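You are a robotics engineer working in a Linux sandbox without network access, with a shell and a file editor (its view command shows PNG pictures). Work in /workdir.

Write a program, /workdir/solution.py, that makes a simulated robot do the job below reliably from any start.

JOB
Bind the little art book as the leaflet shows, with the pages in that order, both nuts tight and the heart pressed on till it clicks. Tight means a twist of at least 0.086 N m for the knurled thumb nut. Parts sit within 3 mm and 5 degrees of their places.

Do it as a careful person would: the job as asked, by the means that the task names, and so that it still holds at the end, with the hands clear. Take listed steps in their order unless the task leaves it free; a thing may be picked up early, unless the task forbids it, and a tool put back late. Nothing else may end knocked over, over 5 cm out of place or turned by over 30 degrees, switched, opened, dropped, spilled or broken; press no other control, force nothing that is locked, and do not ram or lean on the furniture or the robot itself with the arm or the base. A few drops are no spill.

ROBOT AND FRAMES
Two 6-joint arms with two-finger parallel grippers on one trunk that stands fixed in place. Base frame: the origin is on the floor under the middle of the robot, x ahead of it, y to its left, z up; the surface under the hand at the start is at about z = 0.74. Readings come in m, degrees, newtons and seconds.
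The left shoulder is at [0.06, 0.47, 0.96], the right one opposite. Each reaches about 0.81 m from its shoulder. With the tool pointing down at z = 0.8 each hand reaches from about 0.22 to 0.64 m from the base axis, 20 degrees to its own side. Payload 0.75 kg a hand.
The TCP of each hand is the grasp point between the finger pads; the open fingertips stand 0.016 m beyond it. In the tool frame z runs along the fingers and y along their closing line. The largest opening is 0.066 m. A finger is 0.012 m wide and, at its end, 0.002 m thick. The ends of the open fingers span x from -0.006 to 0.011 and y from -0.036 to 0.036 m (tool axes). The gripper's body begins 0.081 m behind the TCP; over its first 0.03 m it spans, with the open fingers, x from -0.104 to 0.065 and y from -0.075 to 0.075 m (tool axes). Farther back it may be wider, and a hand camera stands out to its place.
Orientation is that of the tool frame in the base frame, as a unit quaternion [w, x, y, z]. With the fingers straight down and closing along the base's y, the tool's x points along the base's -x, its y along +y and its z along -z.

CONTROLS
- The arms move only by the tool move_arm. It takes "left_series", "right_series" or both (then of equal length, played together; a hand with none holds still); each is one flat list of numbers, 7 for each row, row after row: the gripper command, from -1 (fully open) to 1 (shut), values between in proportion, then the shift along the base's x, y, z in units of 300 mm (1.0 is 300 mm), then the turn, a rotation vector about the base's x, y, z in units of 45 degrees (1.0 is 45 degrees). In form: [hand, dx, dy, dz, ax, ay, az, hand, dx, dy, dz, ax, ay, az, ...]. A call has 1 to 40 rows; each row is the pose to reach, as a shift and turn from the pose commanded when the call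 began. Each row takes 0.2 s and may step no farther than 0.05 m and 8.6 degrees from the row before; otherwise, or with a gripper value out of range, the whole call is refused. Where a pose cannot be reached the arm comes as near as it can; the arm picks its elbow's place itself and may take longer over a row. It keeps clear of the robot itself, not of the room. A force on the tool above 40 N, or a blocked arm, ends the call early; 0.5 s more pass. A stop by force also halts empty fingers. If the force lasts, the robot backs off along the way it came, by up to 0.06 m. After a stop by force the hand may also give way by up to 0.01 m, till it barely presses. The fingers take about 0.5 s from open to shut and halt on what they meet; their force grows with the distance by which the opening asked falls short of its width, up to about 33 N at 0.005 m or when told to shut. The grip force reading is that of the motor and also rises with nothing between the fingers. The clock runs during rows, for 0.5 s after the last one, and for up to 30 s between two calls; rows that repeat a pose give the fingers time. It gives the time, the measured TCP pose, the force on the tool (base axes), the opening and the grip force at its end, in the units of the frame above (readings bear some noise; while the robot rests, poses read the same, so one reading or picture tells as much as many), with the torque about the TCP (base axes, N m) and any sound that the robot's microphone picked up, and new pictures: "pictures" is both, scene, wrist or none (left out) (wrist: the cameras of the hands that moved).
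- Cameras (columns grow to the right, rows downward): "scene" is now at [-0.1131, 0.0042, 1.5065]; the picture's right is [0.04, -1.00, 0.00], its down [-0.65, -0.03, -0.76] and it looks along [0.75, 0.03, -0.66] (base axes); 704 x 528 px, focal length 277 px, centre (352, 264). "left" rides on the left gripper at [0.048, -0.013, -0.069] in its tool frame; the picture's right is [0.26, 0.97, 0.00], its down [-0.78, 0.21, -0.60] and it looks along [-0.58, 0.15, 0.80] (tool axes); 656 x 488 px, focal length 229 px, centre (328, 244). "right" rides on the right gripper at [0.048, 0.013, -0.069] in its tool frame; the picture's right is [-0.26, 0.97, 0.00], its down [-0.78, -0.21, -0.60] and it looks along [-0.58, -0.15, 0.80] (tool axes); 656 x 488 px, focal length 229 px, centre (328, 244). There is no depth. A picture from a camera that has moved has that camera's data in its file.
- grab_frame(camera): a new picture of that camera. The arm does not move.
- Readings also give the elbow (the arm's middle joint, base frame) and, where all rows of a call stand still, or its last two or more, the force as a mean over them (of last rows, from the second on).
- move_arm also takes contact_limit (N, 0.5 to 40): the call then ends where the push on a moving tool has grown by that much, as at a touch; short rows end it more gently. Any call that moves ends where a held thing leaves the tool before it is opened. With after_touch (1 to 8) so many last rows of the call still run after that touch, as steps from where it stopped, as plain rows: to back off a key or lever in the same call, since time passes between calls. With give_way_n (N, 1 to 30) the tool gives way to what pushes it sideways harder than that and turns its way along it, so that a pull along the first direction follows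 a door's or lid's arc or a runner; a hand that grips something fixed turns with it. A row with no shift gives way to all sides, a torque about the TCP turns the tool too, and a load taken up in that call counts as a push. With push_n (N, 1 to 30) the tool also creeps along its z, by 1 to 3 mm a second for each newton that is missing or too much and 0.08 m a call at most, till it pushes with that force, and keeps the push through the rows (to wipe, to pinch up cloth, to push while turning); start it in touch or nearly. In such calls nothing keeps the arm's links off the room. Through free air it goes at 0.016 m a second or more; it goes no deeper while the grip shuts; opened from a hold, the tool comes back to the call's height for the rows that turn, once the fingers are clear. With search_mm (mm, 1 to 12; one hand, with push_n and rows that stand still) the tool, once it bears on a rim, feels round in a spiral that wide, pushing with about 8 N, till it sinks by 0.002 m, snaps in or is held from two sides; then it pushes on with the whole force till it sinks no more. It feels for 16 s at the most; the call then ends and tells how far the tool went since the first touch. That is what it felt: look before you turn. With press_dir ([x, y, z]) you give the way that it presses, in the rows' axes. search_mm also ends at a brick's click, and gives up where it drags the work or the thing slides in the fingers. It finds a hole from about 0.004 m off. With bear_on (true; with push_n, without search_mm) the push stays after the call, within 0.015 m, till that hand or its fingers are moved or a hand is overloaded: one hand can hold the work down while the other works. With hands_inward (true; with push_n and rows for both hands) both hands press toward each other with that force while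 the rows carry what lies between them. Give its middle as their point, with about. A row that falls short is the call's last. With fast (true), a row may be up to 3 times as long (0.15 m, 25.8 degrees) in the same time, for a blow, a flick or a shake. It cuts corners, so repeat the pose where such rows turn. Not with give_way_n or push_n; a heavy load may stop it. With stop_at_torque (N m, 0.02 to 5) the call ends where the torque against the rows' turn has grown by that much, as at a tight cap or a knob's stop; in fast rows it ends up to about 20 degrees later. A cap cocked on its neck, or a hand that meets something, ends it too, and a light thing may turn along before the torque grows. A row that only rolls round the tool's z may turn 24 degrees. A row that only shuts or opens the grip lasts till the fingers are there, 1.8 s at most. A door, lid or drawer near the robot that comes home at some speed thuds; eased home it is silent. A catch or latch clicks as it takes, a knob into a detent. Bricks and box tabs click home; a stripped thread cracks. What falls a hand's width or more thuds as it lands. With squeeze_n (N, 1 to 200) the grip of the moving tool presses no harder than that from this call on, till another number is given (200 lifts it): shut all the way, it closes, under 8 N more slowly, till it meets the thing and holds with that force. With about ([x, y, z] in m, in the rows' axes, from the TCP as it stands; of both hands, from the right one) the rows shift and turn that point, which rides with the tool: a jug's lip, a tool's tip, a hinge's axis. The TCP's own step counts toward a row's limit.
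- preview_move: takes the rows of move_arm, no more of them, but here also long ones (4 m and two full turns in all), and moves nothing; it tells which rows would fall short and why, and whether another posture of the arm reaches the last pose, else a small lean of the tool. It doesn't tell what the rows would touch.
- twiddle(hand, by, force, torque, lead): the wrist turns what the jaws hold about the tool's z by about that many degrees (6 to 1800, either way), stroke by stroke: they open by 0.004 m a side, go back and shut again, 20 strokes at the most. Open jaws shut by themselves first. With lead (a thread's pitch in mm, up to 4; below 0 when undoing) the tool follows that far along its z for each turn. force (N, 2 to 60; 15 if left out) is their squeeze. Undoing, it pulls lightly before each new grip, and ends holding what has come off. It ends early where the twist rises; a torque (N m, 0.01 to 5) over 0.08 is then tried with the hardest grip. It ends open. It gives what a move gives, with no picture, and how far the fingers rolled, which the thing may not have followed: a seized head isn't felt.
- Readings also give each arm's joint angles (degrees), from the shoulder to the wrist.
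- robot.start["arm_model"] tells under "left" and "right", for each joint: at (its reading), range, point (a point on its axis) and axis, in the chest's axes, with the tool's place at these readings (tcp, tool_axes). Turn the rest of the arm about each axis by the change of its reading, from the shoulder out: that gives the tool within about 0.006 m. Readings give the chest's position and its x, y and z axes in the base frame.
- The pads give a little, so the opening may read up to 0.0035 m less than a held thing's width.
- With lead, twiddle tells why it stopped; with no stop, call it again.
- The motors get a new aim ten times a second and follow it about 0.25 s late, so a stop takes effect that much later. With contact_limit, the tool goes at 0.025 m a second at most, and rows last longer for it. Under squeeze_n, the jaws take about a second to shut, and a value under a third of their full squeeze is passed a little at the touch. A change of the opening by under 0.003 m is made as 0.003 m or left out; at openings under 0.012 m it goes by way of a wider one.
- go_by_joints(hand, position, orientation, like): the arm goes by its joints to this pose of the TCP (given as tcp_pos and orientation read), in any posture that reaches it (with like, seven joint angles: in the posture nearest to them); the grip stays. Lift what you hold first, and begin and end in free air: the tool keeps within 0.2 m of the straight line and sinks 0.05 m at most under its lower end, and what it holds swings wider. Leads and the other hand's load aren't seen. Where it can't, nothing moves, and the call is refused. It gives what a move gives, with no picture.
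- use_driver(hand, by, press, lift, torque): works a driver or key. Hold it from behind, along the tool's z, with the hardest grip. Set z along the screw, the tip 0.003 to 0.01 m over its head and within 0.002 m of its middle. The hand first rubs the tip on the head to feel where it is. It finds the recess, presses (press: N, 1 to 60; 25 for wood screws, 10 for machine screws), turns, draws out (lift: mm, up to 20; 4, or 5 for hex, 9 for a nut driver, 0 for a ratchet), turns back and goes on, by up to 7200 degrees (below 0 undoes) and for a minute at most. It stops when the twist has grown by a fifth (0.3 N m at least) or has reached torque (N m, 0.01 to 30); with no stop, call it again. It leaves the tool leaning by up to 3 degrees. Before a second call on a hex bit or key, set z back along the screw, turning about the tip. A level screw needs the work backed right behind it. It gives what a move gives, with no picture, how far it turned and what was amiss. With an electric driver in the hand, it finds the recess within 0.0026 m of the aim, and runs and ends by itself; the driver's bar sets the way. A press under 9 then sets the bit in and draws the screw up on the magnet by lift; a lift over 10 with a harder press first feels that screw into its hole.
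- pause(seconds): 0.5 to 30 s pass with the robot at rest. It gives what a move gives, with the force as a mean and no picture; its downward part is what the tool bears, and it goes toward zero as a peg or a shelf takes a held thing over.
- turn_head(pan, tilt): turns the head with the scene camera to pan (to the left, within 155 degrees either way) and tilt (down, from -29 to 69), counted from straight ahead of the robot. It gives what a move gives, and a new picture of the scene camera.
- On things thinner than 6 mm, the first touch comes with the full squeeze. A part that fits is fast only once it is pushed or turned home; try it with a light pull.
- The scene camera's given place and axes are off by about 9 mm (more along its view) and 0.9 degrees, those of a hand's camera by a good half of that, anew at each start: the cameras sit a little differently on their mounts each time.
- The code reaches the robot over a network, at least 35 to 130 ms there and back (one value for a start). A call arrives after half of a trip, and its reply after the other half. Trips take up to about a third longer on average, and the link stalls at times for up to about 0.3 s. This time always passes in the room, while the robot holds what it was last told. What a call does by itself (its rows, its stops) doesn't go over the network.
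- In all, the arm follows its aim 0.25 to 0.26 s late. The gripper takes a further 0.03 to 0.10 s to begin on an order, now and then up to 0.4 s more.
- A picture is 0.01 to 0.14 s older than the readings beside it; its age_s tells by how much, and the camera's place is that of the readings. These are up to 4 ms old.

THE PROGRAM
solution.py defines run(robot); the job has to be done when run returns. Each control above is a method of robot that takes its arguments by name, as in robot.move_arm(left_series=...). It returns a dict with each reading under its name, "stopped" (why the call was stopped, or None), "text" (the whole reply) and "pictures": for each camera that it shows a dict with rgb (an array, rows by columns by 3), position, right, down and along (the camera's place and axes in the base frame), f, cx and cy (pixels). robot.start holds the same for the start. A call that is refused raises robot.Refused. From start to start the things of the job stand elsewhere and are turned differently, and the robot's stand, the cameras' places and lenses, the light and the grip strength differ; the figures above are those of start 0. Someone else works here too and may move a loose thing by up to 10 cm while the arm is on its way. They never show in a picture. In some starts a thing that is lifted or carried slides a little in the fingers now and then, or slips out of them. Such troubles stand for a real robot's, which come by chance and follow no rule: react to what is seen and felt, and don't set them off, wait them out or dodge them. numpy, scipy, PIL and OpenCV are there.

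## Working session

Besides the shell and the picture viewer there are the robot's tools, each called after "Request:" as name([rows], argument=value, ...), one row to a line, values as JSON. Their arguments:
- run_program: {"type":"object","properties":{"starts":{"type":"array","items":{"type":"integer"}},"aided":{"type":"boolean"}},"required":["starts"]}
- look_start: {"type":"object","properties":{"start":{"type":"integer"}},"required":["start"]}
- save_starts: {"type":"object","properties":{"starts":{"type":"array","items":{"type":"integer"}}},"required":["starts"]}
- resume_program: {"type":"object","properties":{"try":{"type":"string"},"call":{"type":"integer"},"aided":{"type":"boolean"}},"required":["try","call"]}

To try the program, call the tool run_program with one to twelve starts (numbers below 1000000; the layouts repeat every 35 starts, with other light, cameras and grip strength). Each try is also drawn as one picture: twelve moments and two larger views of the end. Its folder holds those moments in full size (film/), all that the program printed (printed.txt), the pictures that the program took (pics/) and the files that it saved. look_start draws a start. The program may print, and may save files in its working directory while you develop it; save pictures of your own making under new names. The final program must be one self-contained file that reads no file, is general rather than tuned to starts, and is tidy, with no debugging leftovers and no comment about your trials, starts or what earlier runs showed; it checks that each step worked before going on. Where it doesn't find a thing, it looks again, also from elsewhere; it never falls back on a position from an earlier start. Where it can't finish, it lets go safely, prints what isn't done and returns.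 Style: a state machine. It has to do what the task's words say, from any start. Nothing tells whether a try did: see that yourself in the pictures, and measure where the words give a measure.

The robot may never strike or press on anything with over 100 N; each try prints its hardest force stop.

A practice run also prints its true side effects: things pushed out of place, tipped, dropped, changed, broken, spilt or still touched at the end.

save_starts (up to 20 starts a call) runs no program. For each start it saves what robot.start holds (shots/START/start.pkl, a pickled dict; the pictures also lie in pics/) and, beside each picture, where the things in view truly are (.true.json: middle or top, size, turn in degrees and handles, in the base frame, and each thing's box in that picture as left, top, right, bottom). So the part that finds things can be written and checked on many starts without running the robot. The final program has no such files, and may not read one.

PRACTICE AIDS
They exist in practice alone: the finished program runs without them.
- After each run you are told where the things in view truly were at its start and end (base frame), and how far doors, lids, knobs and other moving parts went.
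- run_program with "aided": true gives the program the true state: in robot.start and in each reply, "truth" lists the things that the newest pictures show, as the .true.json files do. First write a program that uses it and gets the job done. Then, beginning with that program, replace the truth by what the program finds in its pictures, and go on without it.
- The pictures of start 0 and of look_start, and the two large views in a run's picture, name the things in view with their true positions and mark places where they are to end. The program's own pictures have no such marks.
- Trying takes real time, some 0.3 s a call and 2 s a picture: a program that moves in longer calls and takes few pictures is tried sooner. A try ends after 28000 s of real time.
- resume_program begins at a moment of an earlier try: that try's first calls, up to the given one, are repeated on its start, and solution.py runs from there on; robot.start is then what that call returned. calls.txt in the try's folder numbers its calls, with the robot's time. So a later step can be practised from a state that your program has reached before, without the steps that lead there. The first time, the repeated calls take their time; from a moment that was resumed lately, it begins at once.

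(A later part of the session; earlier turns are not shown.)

```bash
cd /workdir && sed -n 1,330p src/g_job.py
```

```text
# ---------------------------------------------------------------------------------------------
# The job
# ---------------------------------------------------------------------------------------------

class State(Enum):
    SURVEY = auto()
    PLAN = auto()
    LOOK = auto()
    SEARCH = auto()
    LOCATE = auto()
    DRAG = auto()
    PICK = auto()
    SET_DOWN = auto()
    THREAD = auto()
    SEAT = auto()
    SCREW = auto()
    TIGHTEN = auto()
    PRESS = auto()
    CHECK = auto()
    RECOVER = auto()
    FINISH = auto()
    DONE = auto()


RELEASE_HEIGHT = 3 * MM
PATIENCE = 90  # steps without a part being added to the book
LIGHT_STROKES, MOST_STROKES = 6, 11
FULL_TWIST = 0.13  # N m: what is asked for, and the fingertips' friction on the cover


class Binder(Workshop):
    """The states of the job; each does one step, checks it, and names the next state."""

    def __init__(self, robot):
        super().__init__(robot)
        self.part = self.move = self.failed = self.trouble = None
        self.steps = self.setbacks = self.helps = 0
        self.slack = {}  # the nuts that are on but not yet tight, with the strokes that they have had
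        self.complaints, self.clicked = [], False

    def step(self, state):
        self.steps += 1
        if self.steps > PATIENCE and not self.carried or self.steps > PATIENCE + 10:
            state = State.FINISH
        try:
            return getattr(self, "do_" + state.name.lower())()
        except (Setback, self.robot.Refused, ValueError) as setback:
            log("SETBACK", state.name, repr(setback), "" if isinstance(setback, Setback) else __import__("traceback").format_exc())  #DEV
            self.setbacks += 1
            self.failed = self.failed if state is State.RECOVER else state
            return State.RECOVER

    # Finding and planning

    def do_survey(self):
        self.survey()
        log("lost", [part.name for part in self.parts if part.lost])  #DEV
        return State.PLAN if self.back.lost else State.LOCATE

    def next_parts(self):
        """The parts of which one has to be moved next, and the places that it may go to."""
        for part in (*self.nuts, self.heart):
            if len(self.seats) < 3 and Planner(self, part).awkward():
                return [part], None
        step = gap(self.back.pose, self.site)
        if np.linalg.norm(step[:3]) > 10 * MM or np.linalg.norm(step[3:]) > 10 * DEG:
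            return [self.back], [self.site]
        order = [*itertools.chain(*(([page], self.spacers) for page in self.pages)), [self.front], self.nuts, self.nuts,
                 [self.heart]]
        parts = [part for part in order[len(self.seats) - 1] if part not in self.seats]
        shape, seat = parts[0].shape, self.stack_top @ shift(z=parts[0].shape.thickness)
        if shape is NUT:
            return parts, [seat @ shift(*self.free_post) @ turn("z", yaw * DEG) for yaw in range(0, 360, 15)]
        if shape is HEART:
            return parts, [self.stack_top @ HEART_SEAT]
        return parts, [seat @ level(0, 0, RELEASE_HEIGHT, k * np.pi) for k in range(shape.symmetry)]

    @property
    def free_post(self):
        seats = [self.seats[nut][0, 3] for nut in self.nuts if nut in self.seats]
        return POSTS[1] if seats and seats[0] < 0 else POSTS[0]

    def do_plan(self):
        self.setbacks = self.helps = 0
        for part in self.parts:
            if part.pose is None or part is self.top and part.lost:
                return self.miss(part)
        if self.slack:
            self.part = next(iter(self.slack))
            return State.TIGHTEN
        if not self.loose:
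            return State.FINISH
        if self.site is None:
            self.site = choose_site(self)
            log("site", apply(self.site, BACK_COVER.middle) * 1000)  #DEV
        parts, places = self.next_parts()
        planners = [Planner(self, part) for part in parts if not part.lost]
        if not planners:
            return self.miss(parts[0])
        planners.sort(key=lambda planner: planner.starts[0][0] if planner.starts else np.inf)
        ways = (Planner.direct, Planner.by_stop, Planner.by_drag) if places else (Planner.aside,)
        for means, planner in itertools.product(ways, planners):
            if move := means(planner, places):
                self.move, self.part = move, move.part
                log("PLAN", self.part.name, self.move.arm.side, means.__name__, self.part.middle * 1000, self.move.target[:3, 3] * 1000, self.move.cost)  #DEV
                return State.LOOK
        self.complaints.append(f"No hand can take the {parts[0].name} where it lies.")
        return State.FINISH

    def miss(self, part):
        """Note that a part is not where it was, so that it is searched for."""
        self.part, part.lost = part, True
        self.trouble = self.mat[:3, 3] if part.pose is None else part.middle
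        return State.SEARCH

    def do_look(self):
        part, expected = self.part, self.part.pose
        self.take(self.move.arm)
        pose = examine(self.close_views(part.middle, expected @ self.move.hold.tool), part, expected)
        if pose is None:
            return self.miss(part)
        self.settle(part, pose)
        step = gap(expected, pose)
        log("  seen", step[:3] * 1000, step[3:] / DEG)  #DEV
        if np.linalg.norm(step[:3]) > 5 * MM or np.linalg.norm(step[3:]) > 10 * DEG:
            return State.PLAN
        return State.DRAG if self.move.way is Way.DRAG else State.PICK

    def do_search(self):
        """Look round the place of some trouble, ever wider while the part in work is not found."""
        views = []
        for inner, outer in (0.0, 0.12), (0.12, 0.25), (0.25, 0.9):
            views += self.look_round(self.trouble, inner, outer)
            self.review(self.part, views, self.trouble, outer)
            log("  searched", outer, len(views), [part.name for part in self.parts if part.lost])  #DEV
            if not self.part.lost:
                return State.SEAT if self.over_posts(self.part) else State.LOCATE
        self.complaints.append(f"The {self.part.name} cannot be found.")
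        return State.FINISH

    def over_posts(self, part):
        """Whether a loose board lies with its holes at the posts."""
        return part.shape in BOARDS and part not in self.seats and distance(part.pose, self.back.pose) < 8 * MM

    def book_views(self, point):
        tool = self.back.pose @ pointing((1 + self.arm.sign) * np.pi / 2, -20 * DEG)
        return self.close_views(point, tool)

    def do_locate(self):
        top = self.top
        if top.pose is not None:
            self.take(self.best_arm(top.middle))
            pose = examine(self.book_views(top.middle), top, top.pose)
            if pose is not None:
                log("  located", gap(top.pose, pose)[:3] * 1000, gap(top.pose, pose)[3:] / DEG)  #DEV
                self.settle(top, pose)
                return State.PLAN
        return self.miss(top)

    # Moving parts

    def reach_round(self, tool, opening, depth):
        """Come down to a pose with the fingers open; the last stretch, of that depth, is straight."""
        arm = self.arm
        arm.set_opening(opening)
        self.travel(arm.drawn_in(shift(z=depth + 30 * MM) @ tool))
        if arm.home_in(shift(z=depth) @ tool, np.eye(4), 1.2 * MM) > 2.5 * MM:
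            raise Setback("the hand does not come to rest over the " + self.part.name)
        return arm.sink(arm.tool[2, 3] - tool[2, 3])

    def take_hold(self):
        part, arm, hold = self.part, self.arm, self.move.hold
        short = self.reach_round(part.pose @ hold.tool, hold.opening, hold.depth + 2 * MM)
        log("  sunk", short * 1000, gap(arm.tool, part.pose @ hold.tool)[:3] * 1000)  #DEV
        if short > min(hold.depth - 1.2 * MM, 3 * MM):
            raise Setback("the fingers do not get round the " + part.name)
        if hold.width:
            arm.ease()
            arm.squeeze(15 if part.shape in BOARDS else 30)
            log("  gripped", arm.opening * 1000, arm.reply[arm.side + "_gripper_force"])  #DEV
            if not arm.grips(hold.width):
                raise Setback("the fingers have not closed on the " + part.name)

    def do_drag(self):
        part, arm, pinched = self.part, self.arm, self.move.hold.width > 0
        self.take_hold()
        way = gap(part.pose, self.move.target)[:3] * [1, 1, 0]
        part.pose, end = shift(*way) @ part.pose, shift(*way) @ arm.tool
        if pinched:
            arm.glide(end, speed=0.04)
            arm.release()
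        else:
            arm.glide(shift(*way / np.linalg.norm(way) * RAKE_GAP) @ end, end, speed=0.04)
        arm.rise(30 * MM)
        return State.PLAN

    def do_pick(self):
        part, arm, hold = self.part, self.arm, self.move.hold
        self.take_hold()
        held = inverse(arm.tool) @ part.pose
        self.carried, self.held = part, shift(y=(inverse(hold.tool) - held)[1, 3]) @ held
        self.setbacks, part.on_posts = 0, False
        arm.rise(30 * MM)
        log("  lifted", arm.opening * 1000)  #DEV
        if not arm.grips(hold.width):
            raise Setback("the " + part.name + " has stayed behind")
        return self.delivery()

    def delivery(self):
        """The state that brings the carried part to its target."""
        if self.move.way is Way.SET_DOWN or self.part is self.back:
            return State.SET_DOWN
        return {NUT: State.SCREW, HEART: State.PRESS}.get(self.part.shape, State.THREAD)

    def in_hand(self):
        """Measure how the carried part sits in the fingers. Returns the picture, with the part masked."""
        part, view = self.carried, self.snap()
        tool = view.camera @ inverse(self.arm.camera_in_tool())
        free = np.array({NUT: [1 * MM] * 3 + [1e-3] * 3, HEART: [2 * MM, 2 * MM, 1 * MM, 0.01, 0.01, 0.06]}.get(
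            part.shape, [3 * MM] * 3 + [0.06, 0.1, 0.06]))
        pose, count, share = fit([view], part, tool @ self.held, free, (20, 12, 6, 3, 2))
        log("  in hand", count, share, gap(tool @ self.held, pose)[:3] * 1000, gap(tool @ self.held, pose)[3:] / DEG)  #DEV
        if count < 8 or share < 0.4:
            raise Setback("the " + part.name + " does not show in the hand")
        self.held = inverse(tool) @ pose
        view.hide(apply(inverse(view.camera) @ pose, part.corners()), 3)
        return view

    @property
    def load(self):
        """The pose of the carried part."""
        return self.arm.tool @ self.held

    def lower(self, z, stride=5 * MM):
        """Lower the carried part to a height. Returns by how much it has stayed above."""
        return self.arm.sink(self.load[2, 3] - z, stride)

    def let_go(self, pose):
        arm = self.arm
        arm.ease()
        arm.release()
        self.carried.pose, self.carried = pose, None
        arm.rise(self.clear_height())

    def clear_height(self):
        """How far the hand has to rise to be clear of what it has been working on."""
        near = self.back.pose is not None and distance(self.arm.tool, self.back.pose) < 0.1
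        return np.clip(near * (self.tips[2, 3] + 35 * MM - self.arm.tool[2, 3]) if near else 0, 30 * MM, 0.1)

    def do_set_down(self):
        part, arm, target = self.part, self.arm, self.move.target
        self.travel(arm.drawn_in(shift(z=35 * MM) @ target @ inverse(self.held)))
        if part is not self.back:
            with contextlib.suppress(Setback):
                self.in_hand()
        arm.home_in(shift(z=4 * MM) @ target, self.held, 2 * MM)
        short = self.lower(target[2, 3] - 0.5 * MM)
        log("  set down", short * 1000)  #DEV
        if short > 4 * MM:
            raise Setback("something lies under the " + part.name)
        self.let_go(target)
        if self.setbacks:
            return State.SEARCH
        return State.LOCATE if part is self.back else State.PLAN

    # Boards

    def find_posts(self, view, posts=POSTS):
        """Refine the book's place by the tips of its posts. Returns their frame, or None if they do not show."""
        spread = np.array([0.7 * MM, 0.7 * MM, 0.5 * MM, 1e-4, 1e-4, 0.8 * DEG])
        tips, count, share = fit([view], Part("posts", Pins(posts, 2.4 * MM, 5 * MM), ("brass",)), self.tips, spread, (4, 3, 2))
        log("  posts", count, share, gap(self.tips, tips)[:3] * 1000, gap(self.tips, tips)[5] / DEG)  #DEV
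        if share < 0.4:
            return None
        self.place_book(tips)
        return tips

    def find_book(self, views):
        """The pose of the book's uppermost board, which must be about where it was."""
        top = self.top
        pose, count, share = fit(views, top, top.pose, ANYHOW * [1, 1, 0.5, 1, 1, 1], (12, 6, 4, 2, 2))
        log("  book", count, share, gap(top.pose, pose)[:3] * 1000, gap(top.pose, pose)[3:] / DEG)  #DEV
        if count < 15 or share < 0.45:
            raise Setback("the book is not where it was")
        return pose

    def aim_at_posts(self, view, posts=POSTS):
        """The frame between the tips, as they show in a picture or else as the uppermost board does."""
        tips = self.find_posts(view, posts) if self.top is not self.front else None
        if tips is None:
            self.settle(self.top, self.find_book([view]))
            tips = self.find_posts(view, posts)
        return self.tips if tips is None else tips

    def beside_posts(self, goal, posts=POSTS):
        """Bring the load near a goal, to where the camera sees the tips past it and past the fingers."""
        view, relief = self.in_hand(), self.relief()
        sight = cv2.distanceTransform(np.pad(view.clear, 1), cv2.DIST_L2, 3)
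        points = apply(self.tips, np.concatenate([posts, posts - [0, 0, 6 * MM]]))
        steps, options = lattice(range(-90, 91, 6), range(-78, 79, 6), (20, 35, 50)), []
        for yaw in np.arange(-30, 31, 15):
            tool = goal @ turn("z", yaw * DEG) @ inverse(self.held)
            pixels = view.pixels(apply(inverse(tool @ self.arm.camera_in_tool()), points - steps[:, None]))
            margins = map_coordinates(sight, pixels.T[::-1] + 1, order=0).min(0)
            costs = np.linalg.norm(steps, axis=1) / MM + abs(yaw) + 8 * np.maximum(0, 14 - margins)
            options += [(cost, shift(*step) @ tool) for cost, step in zip(costs, steps)]
        for cost, pose in sorted(options, key=lambda option: option[0]):
            if self.arm.spare(pose) > 5 * MM and self.room(self.arm, pose, relief) > 10 * MM:
                log("  beside", cost, gap(goal, pose @ self.held)[:3] * 1000, gap(goal, pose @ self.held)[5] / DEG)  #DEV
                return self.travel(pose)
        raise Setback("the hand cannot get near the posts")

    def facing(self, pose):
        """The seat on top of the stack for the board in work, the way round that is nearest to a pose."""
        halves = round(wrap(yaw_of(pose) - yaw_of(self.back.pose)) / np.pi) * (self.part.shape.symmetry - 1)
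        return level(0, 0, self.part.shape.thickness, halves * np.pi)

    def do_thread(self):
        arm, over = self.arm, self.facing(self.move.target)
        self.beside_posts(self.tips @ over)
        view = self.in_hand()
        tips = self.aim_at_posts(view)
        arm.home_in(shift(z=1.5 * MM) @ tips @ over, self.held, 0.6 * MM)
        start, lowest = (tips @ over)[2, 3], (self.stack_top @ over)[2, 3] + RELEASE_HEIGHT
        angles = iter(np.arange(3, 7) * DEG)
        for z, stride in (np.clip(lowest, start - 10 * MM, start - 8 * MM), 4 * MM), (lowest, 7 * MM):
            while (short := self.lower(z, stride)) > 1.5 * MM:
                log("  caught", short * 1000, gap(self.load, tips @ over)[:3] * 1000, arm.force)  #DEV
                angle = next(angles, None)
                if angle is None:
```

```bash
cd /workdir && sed -n 331,600p src/g_job.py
```

```text
                    raise Setback("the holes have missed the posts")
                arm.wiggle(angle)
        if self.part is self.front:
            arm.wiggle(2.5 * DEG)  # It ends where the posts widen, and may rest there on one side unfelt.
        self.let_go(self.stack_top @ over)
        return State.SEAT

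    def on_posts(self, views, seat):
        """Find the board in work on the posts, on its seat or caught above it; None if it is not there."""
        fits = [fit(views, self.part, shift(z=rise) @ seat, ANYHOW, (12, 8, 4, 2, 2))
                for rise in np.arange(0, self.tips[2, 3] - seat[2, 3] + 5 * MM, 8 * MM)]
        pose, count, share = max(fits, key=lambda found: found[1])
        log("  seated", count, share, gap(seat, pose)[:3] * 1000, gap(seat, pose)[3:] / DEG)  #DEV
        there = count >= 25 and share > 0.45 and distance(pose, seat) < 8 * MM and abs(gap(seat, pose)[5]) < 8 * DEG
        return pose if there else None

    def do_seat(self):
        """Check that a board has gone all the way down the posts, and help it if it has not."""
        part, over = self.part, self.facing(self.part.pose)
        seat = self.stack_top @ over

        def down(pose):
            return (apply(pose, POSTS)[:, 2] - seat[2, 3]).max() < 2.2 * MM

        self.take(self.arm or self.best_arm(part.middle)).set_opening(FULL_OPENING)
        views = [self.snap()]
        pose = self.on_posts(views, seat)
        if pose is None or not down(pose):
            views = self.book_views(apply(seat, part.shape.middle))
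            pose = self.on_posts(views, seat)
        if pose is None:
            self.helps += 1
            return self.miss(part) if self.helps < 3 else State.LOCATE
        if down(pose):
            self.place_book(pose @ inverse(over))
            self.bind(part, over)
            self.find_posts(views[-1])
            self.steps = 0
            return State.PLAN
        part.pose, part.lost, part.on_posts = pose, False, True
        self.helps += 1
        if self.helps > 2:
            return State.PLAN
        arm = self.touch(pose[:3, 3])
        for _ in range(2):
            arm.sink(arm.tool[2, 3] - seat[2, 3] - FINGERTIP[2] + 2 * MM)
            arm.wiggle(7 * DEG)
        arm.ease()
        arm.rise(self.clear_height())
        return State.SEAT

    def touch(self, point):
        """Bring the shut fingertips down on a point of the book. Returns the arm."""
        arm = self.take(self.best_arm(point))
        tool = turn("z", yaw_of(self.back.pose)) @ pointing((1 + arm.sign) * np.pi / 2)
        tool = shift(*point - tool[:3, :3] @ FINGERTIP) @ tool
        self.reach_round(tool, 0.0, 3 * MM)
        return arm

    # Nuts

    def do_screw(self):
        """Start a nut on its post, and try it with a light pull."""
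        part, arm, post = self.part, self.arm, self.free_post
        seat = shift(*post) @ shift(z=NUT.thickness)
        over = inverse(self.tips) @ arm.wound_back(self.tips @ seat @ inverse(self.held)) @ self.held
        self.beside_posts(self.tips @ over, post[None])
        tips = self.aim_at_posts(self.in_hand(), post[None])
        arm.home_in(shift(z=2 * MM) @ tips @ over, self.held, 0.6 * MM)
        arm.sink(4 * MM, 2 * MM)
        arm.roll(arm.roll_left, 10 * DEG, push_n=6)
        log("  started", gap(self.tips @ over, self.load)[:3] * 1000)  #DEV
        arm.take_aim()
        before, rest = self.find_book([self.snap()]), arm.tool[2, 3]
        for _ in range(5):
            if arm.tool[2, 3] - rest < 3.5 * MM:
                arm.creep([0, 0, 3 * MM])
        pulled, after = arm.tool[2, 3] - rest, self.find_book([self.snap()])
        lifted = apply(after, post)[2] - apply(before, post)[2]
        log("  pulled", pulled * 1000, lifted * 1000, arm.force)  #DEV
        if lifted < pulled / 2:
            raise Setback("the nut has not caught the thread")
        arm.sink(pulled, 3 * MM)
        self.settle(self.front, before)
        self.let_go(self.load)
        self.bind(part, shift(z=4 * MM) @ seat)
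        self.slack[part], self.steps = 0, 0
        return State.PLAN

    def measure_nut(self):
        """Find the nut in work on the book. Returns the point of the cover under it, or None if it has come off."""
        part, arm = self.part, self.arm
        views = self.close_views(part.middle, arm.wound_back(part.pose @ holds(NUT)[0].tool))
        self.settle(self.front, self.find_book(views))
        pose, count, share = fit(views, part, part.pose, np.array([0.7 * MM, 0.7 * MM, 2 * MM, 1e-4, 1e-4, 1e-4]), (6, 4, 2, 2))
        log("  nut", count, share, (inverse(self.front.pose) @ pose)[:3, 3] * 1000)  #DEV
        if count < 12 or marks_seen(views, part, pose) < 1:
            return None
        return np.r_[pose[:2, 3], self.front.pose[2, 3]]

    def do_tighten(self):
        """One stroke of the wrist: a light one while the nut runs free, a firm one near its seat."""
        part, hold, strokes = self.part, holds(NUT)[0], self.slack[self.part]
        arm = self.take(self.best_arm(part.middle))
        foot = self.measure_nut()
        if foot is None:
            self.slack.pop(part), self.seats.pop(part)
            return self.miss(part)
        tips_over_cover = (5.5 if strokes < LIGHT_STROKES else 1.5) * MM
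        tool = shift(*foot) @ shift(z=FINGERTIP[2] + tips_over_cover) @ pointing(0)
        self.reach_round(arm.wound_back(tool), hold.opening, 4 * MM)
        arm.squeeze(200)
        if not arm.grips(hold.width):
            raise Setback("the nut is not between the fingers")
        self.slack[part] += 1
        if strokes < LIGHT_STROKES:
            self.seats[part] = shift(z=-0.6 * MM) @ self.seats[part]
            if not arm.roll(arm.roll_left, 13 * DEG, push_n=6, stop_at_torque=0.08):
                self.slack[part] = LIGHT_STROKES
            arm.take_aim()
        elif self.firm_stroke():
            self.slack.pop(part)
            if part is list(self.seats)[-1]:
                self.slack = {nut: MOST_STROKES - 2 for nut in self.nuts if nut is not part and nut in self.seats}
        elif self.slack[part] >= MOST_STROKES:
            self.slack.pop(part)
            self.complaints.append("A nut is down, but has not been felt to be tight.")
        arm.release()
        arm.rise(30 * MM)
        return State.PLAN if self.slack else State.LOCATE

    def firm_stroke(self):
        """Hold the book down with the fingertips and turn on. Returns whether the nut is tight:
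        it has stopped the wrist with the full twist three times running."""
        arm, stops = self.arm, 0
        arm.bear_down(16, 1.5 * MM)
        while stops < 3 and arm.roll_left > 20 * DEG:
            arm.bear_down(16)
            self.dev_nut("before")  #DEV
            angle, step = (20 * DEG, 3 * DEG) if stops else (arm.roll_left, 7 * DEG)
            if arm.roll(angle, step, stop_at_torque=FULL_TWIST):
                self.dev_nut("free")  #DEV
                stops = 0
            else:
                self.dev_nut("stop")  #DEV
                stops += 1
                arm.take_aim()
        arm.bear_down(0)
        return stops == 3

    def dev_nut(self, tag):  #DEV
        arm = self.arm  #DEV
        tw = arm.twist  #DEV
        t = self.robot.grab_frame(camera=arm.side).get("truth", [])  #DEV
        log("  firm", tag, arm.side, round(arm.roll_left / DEG), "tw", tw, arm.force, arm.opening * 1000, arm.reply[arm.side + "_gripper_force"], arm.tool[:3, 3] * 1000,  #DEV
            [x["yaw"] for x in t if "front" in x["name"] or "nut" in x["name"] and np.hypot(*(x["centre"][:2] - arm.tool[:2, 3])) < 0.02])  #DEV

    # The heart

    def push_till_click(self, forces):
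        arm = self.arm
        for force in forces:
            arm.bear_down(force)
            log("  push", force, arm.force, arm.tool[:3, 3] * 1000, [l for l in arm.reply["text"].split("\n") if not l.startswith(("left", "right", "chest", "head", "t:"))])  #DEV
            if arm.clicks > self.clicks:
                break
        arm.bear_down(0)

    def do_press(self):
        """Set the heart on its stud and push it home, as hard as the grip on it allows."""
        arm = self.arm
        self.travel(shift(z=35 * MM) @ self.front.pose @ HEART_SEAT @ inverse(self.held))
        cover = self.find_book([self.in_hand()])
        self.settle(self.front, cover)
        seat, self.clicks = cover @ HEART_SEAT, arm.clicks
        found = []  #DEV
        for dx, dy in (0, 0), (0, 2.4), (0, 1.2), (0, -1.2), (0, 3.6), (0, 4.8), (1.5, 1.2), (-1.5, 1.2):  #DEV
            s = seat @ shift(dx * MM, dy * MM)  #DEV
            arm.home_in(shift(z=STUD[2] + 2 * MM) @ s, self.held, 0.6 * MM)  #DEV
            at = (inverse(seat) @ self.load)[:3, 3] * 1000  #DEV
            short = self.lower(s[2, 3] - 1 * MM, 1.5 * MM)  #DEV
            log("  probe", dx, dy, at, (inverse(seat) @ self.load)[:3, 3] * 1000, arm.force, arm.clicks - self.clicks)  #DEV
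            found.append((short, dx, dy))  #DEV
            if arm.clicks > self.clicks:  #DEV
                break  #DEV
            arm.ease()  #DEV
            self.travel(shift(z=35 * MM) @ seat @ inverse(self.held))  #DEV
            cover = self.find_book([self.in_hand()])  #DEV
            self.settle(self.front, cover)  #DEV
            seat = cover @ HEART_SEAT  #DEV
        seat = seat @ shift(*np.array(min(found)[1:]) * MM)  #DEV
        if arm.clicks == self.clicks:  #DEV
            arm.home_in(shift(z=STUD[2] + 2 * MM) @ seat, self.held, 0.6 * MM)
            short = self.lower(seat[2, 3], 2 * MM)
            log("  heart", min(found), short * 1000, gap(seat, self.load)[:3] * 1000)  #DEV
            self.push_till_click((8, 12, 16, 20, 24))
        self.clicked = arm.clicks > self.clicks
        self.let_go(seat)
        return State.CHECK

    def do_check(self):
        """See that the heart sits as it should, and press on its top if it has not clicked yet."""
        part = self.heart
        views = self.book_views(part.middle)
        cover = self.find_book(views)
        self.settle(self.front, cover)
        seat = cover @ HEART_SEAT
        pose, count, share = fit(views, part, seat, np.array([5 * MM, 5 * MM, 2 * MM, 0.02, 0.02, 0.2]), (12, 8, 4, 2, 2))
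        off = gap(np.eye(4), inverse(seat) @ pose)
        log("  check", self.clicked, count, share, off[:3] * 1000, off[3:] / DEG)  #DEV
        self.helps += 1
        if self.clicked or self.helps > 1:
            self.bind(part, HEART_SEAT)
            return State.PLAN
        arm = self.touch(apply(pose, HEART.middle / 2))
        self.clicks = arm.clicks
        self.push_till_click((12, 18, 24, 30, 36))
        self.clicked = arm.clicks > self.clicks
        arm.rise(self.clear_height())
        return State.CHECK

    # Trouble and the end

    def do_recover(self):
        """With the part still in hand: try again, then put it back, then lay it down on the spot.
        With an empty hand: get clear and look at what has happened."""
        if self.failed is State.SURVEY:
            return State.SURVEY
        arm, part = self.take(self.arm or self.arms[0]), self.carried
        if self.setbacks == 1 or part is None:
            self.trouble = arm.tool[:3, 3]
        if part and arm.grips(self.move.hold.width):
            if self.setbacks <= 3:
                arm.rise(self.clear_height())
                if self.setbacks == 3:
                    self.move = replace(self.move, target=part.pose, way=Way.SET_DOWN)
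                return self.delivery()
            self.lower(TABLE_TOP + part.shape.thickness)
        if part:
            part.pose = level(*self.load[:2, 3], MAT_TOP + part.shape.thickness, yaw_of(self.load))
            self.carried, part.lost, self.trouble = None, True, part.middle
        if arm.grip == 1:
            arm.release()
        arm.rise(self.clear_height())
        if self.part is None:
            return State.PLAN
        return State.SEAT if self.part.pose is not None and self.over_posts(self.part) else State.SEARCH

    def do_finish(self):
        with contextlib.suppress(Setback, self.robot.Refused):
            if self.carried:
                self.lower(TABLE_TOP + self.carried.shape.thickness)
                self.let_go(self.load)
            if self.arm:
                self.take(self.arm)
                self.park()
        left = [part.name for part in self.loose] + ["tightening of a nut"] * len(self.slack)
        print(*self.complaints, "Not done: " + ", ".join(left) + "." if left else "The book is bound.")
        return State.DONE


def run(robot):
    binder, state = Binder(robot), State.SURVEY
    while state is not State.DONE:
        state = binder.step(state)
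```

```bash
cd /workdir && cat dev/harness.py dev/build.py && python3 dev/build.py && free -m && df -h /workdir /tmp && ls runs | tail -12 && du -sh runs && cat runs/035*/calls.txt | wc -l
```

```text
"""dev only: records what the robot replies, and plays it back offline."""
import pickle, numpy as np, cv2, os, sys, time, traceback
def strip(r):
    r=dict(r)
    if r.get('pictures'): r['pictures']={k:{a:b for a,b in p.items() if a!='rgb'} for k,p in r['pictures'].items()}
    return r
class Recorder:
    def __init__(s,robot):
        s._r=robot; s.start=robot.start; s.Refused=robot.Refused; s.log=[('start',{},strip(robot.start))]
    def __getattr__(s,name):
        f=getattr(s._r,name)
        def call(**kw):
            try: r=f(**kw)
            except s.Refused as e:
                s.log.append((name,kw,{'refused':str(e)})); raise
            s.log.append((name,kw,strip(r))); return r
        return call
    def save(s): pickle.dump(s.log,open('rec.pkl','wb'))
class End(BaseException): pass
class Player:
    class Refused(Exception): pass
    def __init__(s,d,upto=None,then=None):
        s.d=d; s.log=pickle.load(open(d+'/rec.pkl','rb')); s.i=0; s.index(); s.start=s.get(0); s.upto=upto or len(s.log)-1; s.then=then
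        if then: s.Refused=then.Refused
    def index(s):
        import glob
        s.files={}
        for cam in('left','right','scene'):
            fs=sorted(glob.glob(f'{s.d}/pics/*_{cam}.png'),key=lambda f:int(os.path.basename(f).split('_')[0]))
            ids=[i for i,(n,kw,r) in enumerate(s.log) if cam in (r.get('pictures') or {})]
            if len(fs)!=len(ids): print('picture count differs',cam,len(fs),len(ids))
            s.files.update({(i,cam):f for i,f in zip(ids,fs)})
    def get(s,i):
        r=dict(s.log[i][2])
        if r.get('pictures'): r['pictures']={k:dict(p,rgb=cv2.imread(s.files[i,k])[...,::-1].copy()) for k,p in r['pictures'].items()}
        return r
    def __getattr__(s,name):
        def call(**kw):
            s.i+=1
            if s.i>s.upto:
                if s.then: return getattr(s.then,name)(**kw)
                raise End()
            if s.log[s.i][0]!=name: print('replay differs at',s.i,name,s.log[s.i][0]); raise End()
            if 'refused' in s.log[s.i][2]: raise s.Refused(s.log[s.i][2]['refused'])
            return s.get(s.i)
        return call
import glob
open('/workdir/dev/book.py','w').write('\n\n'.join(open(f).read() for f in sorted(glob.glob('/workdir/src/*.py'))))
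               total        used        free      shared  buff/cache   available
Mem:            3984         356        3531          13         321        3627
Swap:              0           0           0
Filesystem      Size  Used Avail Use% Mounted on
/dev/vda        252G  2.8G   79G   4% /
/dev/vda        252G  2.8G   79G   4% /
024_start14
025_start14
026_start14
027_start14
028_start14
029_start14
030_start14
031_start14
032_start14
033_start0
034_start0
035_start14
1.2G	runs
1604
```

Request:
run_program(starts=[14,1,0,4,11,15,17,7], aided=true)

```text
start 14: the program ran to its end; ended at 2553 s after 1635 calls; force stops 1, the hardest at 44 N; side effects: none; picture: runs/036_start14/film.png
truly, at the start (base frame, m): back cover middle [0.446, 0.081, 0.777], turned 142.0 degrees; painted page middle [0.448, 0.263, 0.756], turned -88.0 degrees; spacer strip middle [0.308, -0.231, 0.755], turned -90.0 degrees; painted page middle [0.348, 0.408, 0.756], turned -92.0 degrees; spacer strip middle [0.354, -0.232, 0.755], turned -90.0 degrees; painted page middle [0.447, -0.087, 0.756], turned -88.0 degrees; spacer strip middle [0.4, -0.232, 0.755], turned -90.0 degrees; painted page middle [0.548, 0.408, 0.756], turned -92.0 degrees; spacer strip middle [0.446, -0.232, 0.755], turned -90.0 degrees; painted page middle [0.347, -0.087, 0.756], turned -88.0 degrees; spacer strip middle [0.492, -0.232, 0.755], turned -90.0 degrees; painted page middle [0.348, 0.263, 0.756], turned -92.0 degrees; spacer strip middle [0.538, -0.232, 0.755], turned -90.0 degrees; painted page middle [0.448, 0.408, 0.756], turned -88.0 degrees; spacer strip middle [0.584, -0.232, 0.755], turned -90.0 degrees; front cover middle [0.547, -0.087, 0.757], turned -90.0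 degrees
truly, at the end (base frame, m): back cover middle [0.366, 0.154, 0.777], turned 73.0 degrees; front cover middle [0.366, 0.153, 0.801], turned 73.0 degrees; knurled thumb nut middle [0.336, 0.125, 0.811], turned -71.0 degrees; resin heart middle [0.564, 0.09, 0.751], turned -19.0 degrees
Not done: nut, nut, heart.

start 1: the program ran to its end; ended at 1594 s after 1089 calls; force stops 0; side effects: none; picture: runs/036_start1/film.png
truly, at the start (base frame, m): back cover middle [0.516, 0.11, 0.777], turned -170.0 degrees; painted page middle [0.404, 0.288, 0.756], turned -87.0 degrees; spacer strip middle [0.278, -0.21, 0.755], turned -89.0 degrees; painted page middle [0.3, 0.431, 0.756], turned -91.0 degrees; spacer strip middle [0.324, -0.209, 0.755], turned -89.0 degrees; painted page middle [0.412, -0.062, 0.756], turned -87.0 degrees; spacer strip middle [0.37, -0.208, 0.755], turned -89.0 degrees; painted page middle [0.5, 0.436, 0.756], turned -91.0 degrees; spacer strip middle [0.416, -0.207, 0.755], turned -89.0 degrees; painted page middle [0.312, -0.064, 0.756], turned -87.0 degrees; spacer strip middle [0.462, -0.206, 0.755], turned -89.0 degrees; painted page middle [0.304, 0.286, 0.756], turned -91.0 degrees; spacer strip middle [0.508, -0.204, 0.755], turned -89.0 degrees; painted page middle [0.4, 0.433, 0.756], turned -87.0 degrees; spacer strip middle [0.554, -0.203, 0.755], turned -89.0 degrees; front cover middle [0.512, -0.059, 0.757], turned -89.0 degrees
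truly, at the end (base frame, m): back cover middle [0.311, 0.088, 0.779], turned 144.0 degrees; resin heart middle [0.401, 0.191, 0.751], turned 79.0 degrees
The nut cannot be found. Not done: nut, heart.

start 0: the program ran to its end; ended at 295 s after 156 calls; force stops 0; side effects: none; picture: runs/036_start0/film.png
truly, at the start (base frame, m): back cover middle [0.631, 0.186, 0.777], turned -95.0 degrees; painted page middle [0.528, 0.272, 0.756], turned -87.0 degrees; spacer strip middle [0.401, -0.226, 0.755], turned -89.0 degrees; painted page middle [0.424, 0.415, 0.756], turned -91.0 degrees; spacer strip middle [0.447, -0.225, 0.755], turned -89.0 degrees; painted page middle [0.536, -0.078, 0.756], turned -87.0 degrees; spacer strip middle [0.493, -0.224, 0.755], turned -89.0 degrees; painted page middle [0.624, 0.42, 0.756], turned -91.0 degrees; spacer strip middle [0.539, -0.223, 0.755], turned -89.0 degrees; painted page middle [0.436, -0.08, 0.756], turned -87.0 degrees; spacer strip middle [0.585, -0.221, 0.755], turned -89.0 degrees; painted page middle [0.428, 0.27, 0.756], turned -91.0 degrees; spacer strip middle [0.631, -0.22, 0.755], turned -89.0 degrees; painted page middle [0.524, 0.417, 0.756], turned -87.0 degrees; spacer strip middle [0.677, -0.219, 0.755], turned -89.0 degrees; front cover middle [0.636, -0.075, 0.757], turned -89.0 degrees
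truly, at the end (base frame, m): back cover middle [0.454, 0.142, 0.777], turned -89.0 degrees; painted page middle [0.454, 0.143, 0.755], turned -89.0 degrees; spacer strip middle [0.401, -0.226, 0.755], turned -89.0 degrees; painted page middle [0.424, 0.415, 0.756], turned -91.0 degrees; spacer strip middle [0.447, -0.225, 0.755], turned -89.0 degrees; painted page middle [0.536, -0.078, 0.756], turned -87.0 degrees; spacer strip middle [0.493, -0.224, 0.755], turned -89.0 degrees; painted page middle [0.624, 0.42, 0.756], turned -91.0 degrees; spacer strip middle [0.539, -0.223, 0.755], turned -89.0 degrees; painted page middle [0.436, -0.08, 0.756], turned -87.0 degrees; spacer strip middle [0.585, -0.221, 0.755], turned -89.0 degrees; painted page middle [0.428, 0.27, 0.756], turned -91.0 degrees; spacer strip middle [0.631, -0.22, 0.755], turned -89.0 degrees; painted page middle [0.524, 0.417, 0.756], turned -87.0 degrees; spacer strip middle [0.677, -0.219, 0.755], turned -89.0 degrees; front cover middle [0.636, -0.075, 0.757], turned -89.0 degrees
No hand can take the spacer where it lies. Not done: purple page, pink page, orange page, yellow page, green page, red page, spacer, spacer, spacer, spacer, spacer, spacer, spacer, front cover, nut, nut, heart.

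start 4: the program ran to its end; ended at 1010 s after 773 calls; force stops 0; side effects: none; picture: runs/036_start4/film.png
truly, at the start (base frame, m): back cover middle [0.339, 0.349, 0.777], turned -169.0 degrees; painted page middle [0.426, 0.465, 0.756], turned -88.0 degrees; spacer strip middle [0.291, -0.031, 0.755], turned -90.0 degrees; painted page middle [0.325, 0.61, 0.756], turned -92.0 degrees; spacer strip middle [0.337, -0.03, 0.755], turned -90.0 degrees; painted page middle [0.428, 0.115, 0.756], turned -88.0 degrees; spacer strip middle [0.383, -0.03, 0.755], turned -90.0 degrees; painted page middle [0.525, 0.611, 0.756], turned -92.0 degrees; spacer strip middle [0.429, -0.03, 0.755], turned -90.0 degrees; painted page middle [0.328, 0.115, 0.756], turned -88.0 degrees; spacer strip middle [0.475, -0.029, 0.755], turned -90.0 degrees; painted page middle [0.326, 0.465, 0.756], turned -92.0 degrees; spacer strip middle [0.521, -0.029, 0.755], turned -90.0 degrees; painted page middle [0.425, 0.61, 0.756], turned -88.0 degrees; spacer strip middle [0.567, -0.029, 0.755], turned -90.0 degrees; front cover middle [0.528, 0.116, 0.757], turned -90.0 degrees
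truly, at the end (base frame, m): back cover middle [0.305, 0.339, 0.777], turned -85.0 degrees; painted page middle [0.305, 0.34, 0.755], turned -85.0 degrees; painted page middle [0.305, 0.339, 0.761], turned -85.0 degrees; painted page middle [0.305, 0.339, 0.768], turned -85.0 degrees; spacer strip middle [0.325, 0.341, 0.775], turned -85.0 degrees; painted page middle [0.305, 0.339, 0.774], turned -85.0 degrees; spacer strip middle [0.326, 0.341, 0.769], turned -85.0 degrees; painted page middle [0.305, 0.339, 0.781], turned -85.0 degrees; painted page middle [0.305, 0.34, 0.787], turned -85.0 degrees; painted page middle [0.305, 0.339, 0.794], turned -85.0 degrees; spacer strip middle [0.326, 0.342, 0.795], turned -85.0 degrees; front cover middle [0.528, 0.116, 0.757], turned -90.0 degrees; knurled thumb nut middle [0.585, 0.265, 0.752], turned -101.0 degrees; knurled thumb nut middle [0.491, 0.458, 0.752], turned 160.0 degrees; resin heart middle [0.533, 0.389, 0.751], turned -179.0 degrees; binding board middle [0.427, 0.29, 0.746], turned -90.0 degrees
No hand can take the front cover where it lies. Not done: front cover, nut, nut, heart.

start 11: the program ran to its end; ended at 1292 s after 917 calls; force stops 0; side effects: none; picture: runs/036_start11/film.png
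truly, at the start (base frame, m): back cover middle [0.533, 0.158, 0.777], turned 13.0 degrees; painted page middle [0.385, 0.23, 0.756], turned -89.0 degrees; spacer strip middle [0.241, -0.264, 0.755], turned -91.0 degrees; painted page middle [0.287, 0.376, 0.756], turned -93.0 degrees; spacer strip middle [0.287, -0.264, 0.755], turned -91.0 degrees; painted page middle [0.381, -0.12, 0.756], turned -89.0 degrees; spacer strip middle [0.333, -0.265, 0.755], turned -91.0 degrees; painted page middle [0.487, 0.373, 0.756], turned -93.0 degrees; spacer strip middle [0.379, -0.265, 0.755], turned -91.0 degrees; painted page middle [0.281, -0.119, 0.756], turned -89.0 degrees; spacer strip middle [0.425, -0.266, 0.755], turned -91.0 degrees; painted page middle [0.285, 0.231, 0.756], turned -93.0 degrees; spacer strip middle [0.471, -0.267, 0.755], turned -91.0 degrees; painted page middle [0.387, 0.375, 0.756], turned -89.0 degrees; spacer strip middle [0.517, -0.267, 0.755], turned -91.0 degrees; front cover middle [0.481, -0.122, 0.757], turned -91.0 degrees
truly, at the end (base frame, m): back cover middle [0.298, 0.054, 0.777], turned -93.0 degrees; painted page middle [0.298, 0.054, 0.755], turned -93.0 degrees; painted page middle [0.298, 0.055, 0.762], turned -93.0 degrees; painted page middle [0.298, 0.054, 0.768], turned -93.0 degrees; painted page middle [0.298, 0.054, 0.774], turned -93.0 degrees; painted page middle [0.298, 0.054, 0.781], turned -93.0 degrees; painted page middle [0.298, 0.054, 0.787], turned -93.0 degrees; painted page middle [0.298, 0.054, 0.794], turned -93.0 degrees; front cover middle [0.481, -0.122, 0.757], turned -91.0 degrees; knurled thumb nut middle [0.514, 0.021, 0.752], turned -78.0 degrees; knurled thumb nut middle [0.314,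 0.124, 0.752], turned -172.0 degrees; resin heart middle [0.553, 0.28, 0.751], turned -61.0 degrees
The spacer cannot be found. Not done: spacer, front cover, nut, nut, heart.

start 15: the program ran to its end; ended at 1781 s after 1174 calls; force stops 0; side effects: none; picture: runs/036_start15/film.png
truly, at the start (base frame, m): back cover middle [0.522, 0.206, 0.777], turned 175.0 degrees; painted page middle [0.395, 0.326, 0.756], turned -91.0 degrees; spacer strip middle [0.232, -0.161, 0.755], turned -93.0 degrees; painted page middle [0.302, 0.476, 0.756], turned -95.0 degrees; spacer strip middle [0.277, -0.163, 0.755], turned -93.0 degrees; painted page middle [0.377, -0.023, 0.756], turned -91.0 degrees; spacer strip middle [0.323, -0.166, 0.755], turned -93.0 degrees; painted page middle [0.502, 0.466, 0.756], turned -95.0 degrees; spacer strip middle [0.369, -0.168, 0.755], turned -93.0 degrees; painted page middle [0.277, -0.018, 0.756], turned -91.0 degrees; spacer strip middle [0.415, -0.171, 0.755], turned -93.0 degrees; painted page middle [0.295, 0.331, 0.756], turned -95.0 degrees; spacer strip middle [0.461, -0.173, 0.755], turned -93.0 degrees; painted page middle [0.402, 0.471, 0.756], turned -91.0 degrees; spacer strip middle [0.507, -0.175, 0.755], turned -93.0 degrees; front cover middle [0.477, -0.028, 0.757], turned -93.0 degrees
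truly, at the end (base frame, m): back cover middle [0.276, 0.074, 0.775], turned 94.0 degrees; painted page middle [0.255, 0.072, 0.775], turned 94.0 degrees; spacer strip middle [0.294, 0.075, 0.795], turned -87.0 degrees; painted page middle [0.261, 0.072, 0.776], turned 94.0 degrees; spacer strip middle [0.269, 0.074, 0.795], turned 94.0 degrees; painted page middle [0.268, 0.074, 0.776], turned 94.0 degrees; spacer strip middle [0.282, 0.074, 0.795], turned 93.0 degrees; painted page middle [0.274, 0.074, 0.776], turned 94.0 degrees; spacer strip middle [0.275, 0.074, 0.795], turned 93.0 degrees; painted page middle [0.281, 0.073, 0.775], turned 93.0 degrees; spacer strip middle [0.256, 0.072, 0.796], turned 94.0 degrees; painted page middle [0.287, 0.074, 0.775], turned 93.0 degrees; spacer strip middle [0.263, 0.072, 0.795], turned 94.0 degrees; painted page middle [0.293, 0.074, 0.775], turned 93.0 degrees; spacer strip middle [0.288, 0.074, 0.795], turned 93.0 degrees; front cover middle [0.301, 0.075, 0.775], turned 93.0 degrees
The nut cannot be found. Not done: nut, heart.

start 17: the program ran to its end; ended at 603 s after 279 calls; force stops 0; side effects: none; picture: runs/036_start17/film.png
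truly, at the start (base frame, m): back cover middle [0.569, 0.348, 0.777], turned -172.0 degrees; painted page middle [0.446, 0.414, 0.756], turned -89.0 degrees; spacer strip middle [0.299, -0.079, 0.755], turned -91.0 degrees; painted page middle [0.348, 0.56, 0.756], turned -93.0 degrees; spacer strip middle [0.345, -0.08, 0.755], turned -91.0 degrees; painted page middle [0.439, 0.064, 0.756], turned -89.0 degrees; spacer strip middle [0.391, -0.08, 0.755], turned -91.0 degrees; painted page middle [0.548, 0.557, 0.756], turned -93.0 degrees; spacer strip middle [0.437, -0.081, 0.755], turned -91.0 degrees; painted page middle [0.339, 0.066, 0.756], turned -89.0 degrees; spacer strip middle [0.483, -0.082, 0.755], turned -91.0 degrees; painted page middle [0.346, 0.416, 0.756], turned -93.0 degrees; spacer strip middle [0.529, -0.083, 0.755], turned -91.0 degrees; painted page middle [0.448, 0.559, 0.756], turned -89.0 degrees; spacer strip middle [0.575, -0.084, 0.755], turned -91.0 degrees; front cover middle [0.539, 0.062, 0.757], turned -91.0 degrees
truly, at the end (base frame, m): back cover middle [0.385, 0.286, 0.777], turned -91.0 degrees; painted page middle [0.446, 0.414, 0.756], turned -89.0 degrees; spacer strip middle [0.299, -0.079, 0.755], turned -91.0 degrees; painted page middle [0.348, 0.56, 0.756], turned -93.0 degrees; spacer strip middle [0.345, -0.08, 0.755], turned -91.0 degrees; painted page middle [0.439, 0.064, 0.756], turned -89.0 degrees; spacer strip middle [0.391, -0.08, 0.755], turned -91.0 degrees; painted page middle [0.548, 0.557, 0.756], turned -93.0 degrees; spacer strip middle [0.437, -0.081, 0.755], turned -91.0 degrees; painted page middle [0.339, 0.066, 0.756], turned -89.0 degrees; spacer strip middle [0.483, -0.082, 0.755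], turned -91.0 degrees; painted page middle [0.346, 0.416, 0.756], turned -93.0 degrees; spacer strip middle [0.529, -0.083, 0.755], turned -91.0 degrees; painted page middle [0.448, 0.559, 0.756], turned -89.0 degrees; spacer strip middle [0.575, -0.084, 0.755], turned -91.0 degrees; front cover middle [0.539, 0.062, 0.757], turned -91.0 degrees
The blue page cannot be found. Not done: blue page, purple page, pink page, orange page, yellow page, green page, red page, spacer, spacer, spacer, spacer, spacer, spacer, spacer, front cover, nut, nut, heart.

start 7: the program ran to its end; ended at 1086 s after 743 calls; force stops 0; side effects: none; picture: runs/036_start7/film.png
truly, at the start (base frame, m): back cover middle [0.375, 0.269, 0.777], turned -82.0 degrees; painted page middle [0.388, 0.425, 0.756], turned -90.0 degrees; spacer strip middle [0.237, -0.066, 0.755], turned -92.0 degrees; painted page middle [0.292, 0.572, 0.756], turned -94.0 degrees; spacer strip middle [0.283, -0.068, 0.755], turned -92.0 degrees; painted page middle [0.379, 0.075, 0.756], turned -90.0 degrees; spacer strip middle [0.329, -0.069, 0.755], turned -92.0 degrees; painted page middle [0.492, 0.567, 0.756], turned -94.0 degrees; spacer strip middle [0.375, -0.07, 0.755], turned -92.0 degrees; painted page middle [0.279, 0.078, 0.756], turned -90.0 degrees; spacer strip middle [0.421, -0.071, 0.755], turned -92.0 degrees; painted page middle [0.288, 0.428, 0.756], turned -94.0 degrees; spacer strip middle [0.467, -0.072, 0.755], turned -92.0 degrees; painted page middle [0.392, 0.57, 0.756], turned -90.0 degrees; spacer strip middle [0.513, -0.074, 0.755], turned -92.0 degrees; front cover middle [0.479, 0.072, 0.757], turned -92.0 degrees
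truly, at the end (base frame, m): back cover middle [0.368, 0.287, 0.777], turned -76.0 degrees; painted page middle [0.368, 0.287, 0.755], turned -76.0 degrees; spacer strip middle [0.237, -0.066, 0.755], turned -92.0 degrees; painted page middle [0.368, 0.287, 0.762], turned -76.0 degrees; painted page middle [0.368, 0.287, 0.768], turned -76.0 degrees; painted page middle [0.368, 0.286, 0.787], turned -76.0 degrees; painted page middle [0.356, 0.288, 0.794], turned -76.0 degrees; spacer strip middle [0.388, 0.292, 0.788], turned -76.0 degrees; front cover middle [0.479, 0.072, 0.757], turned -92.0 degrees; knurled thumb nut middle [0.51, 0.384, 0.752], turned -152.0 degrees; knurled thumb nut middle [0.449, 0.226, 0.752], turned 90.0 degrees; resin heart middle [0.351, 0.164, 0.751], turned 43.0 degrees; binding board middle [0.384, 0.25, 0.746], turned -92.0 degrees
The red page cannot be found. Not done: red page, spacer, front cover, nut, nut, heart.
```

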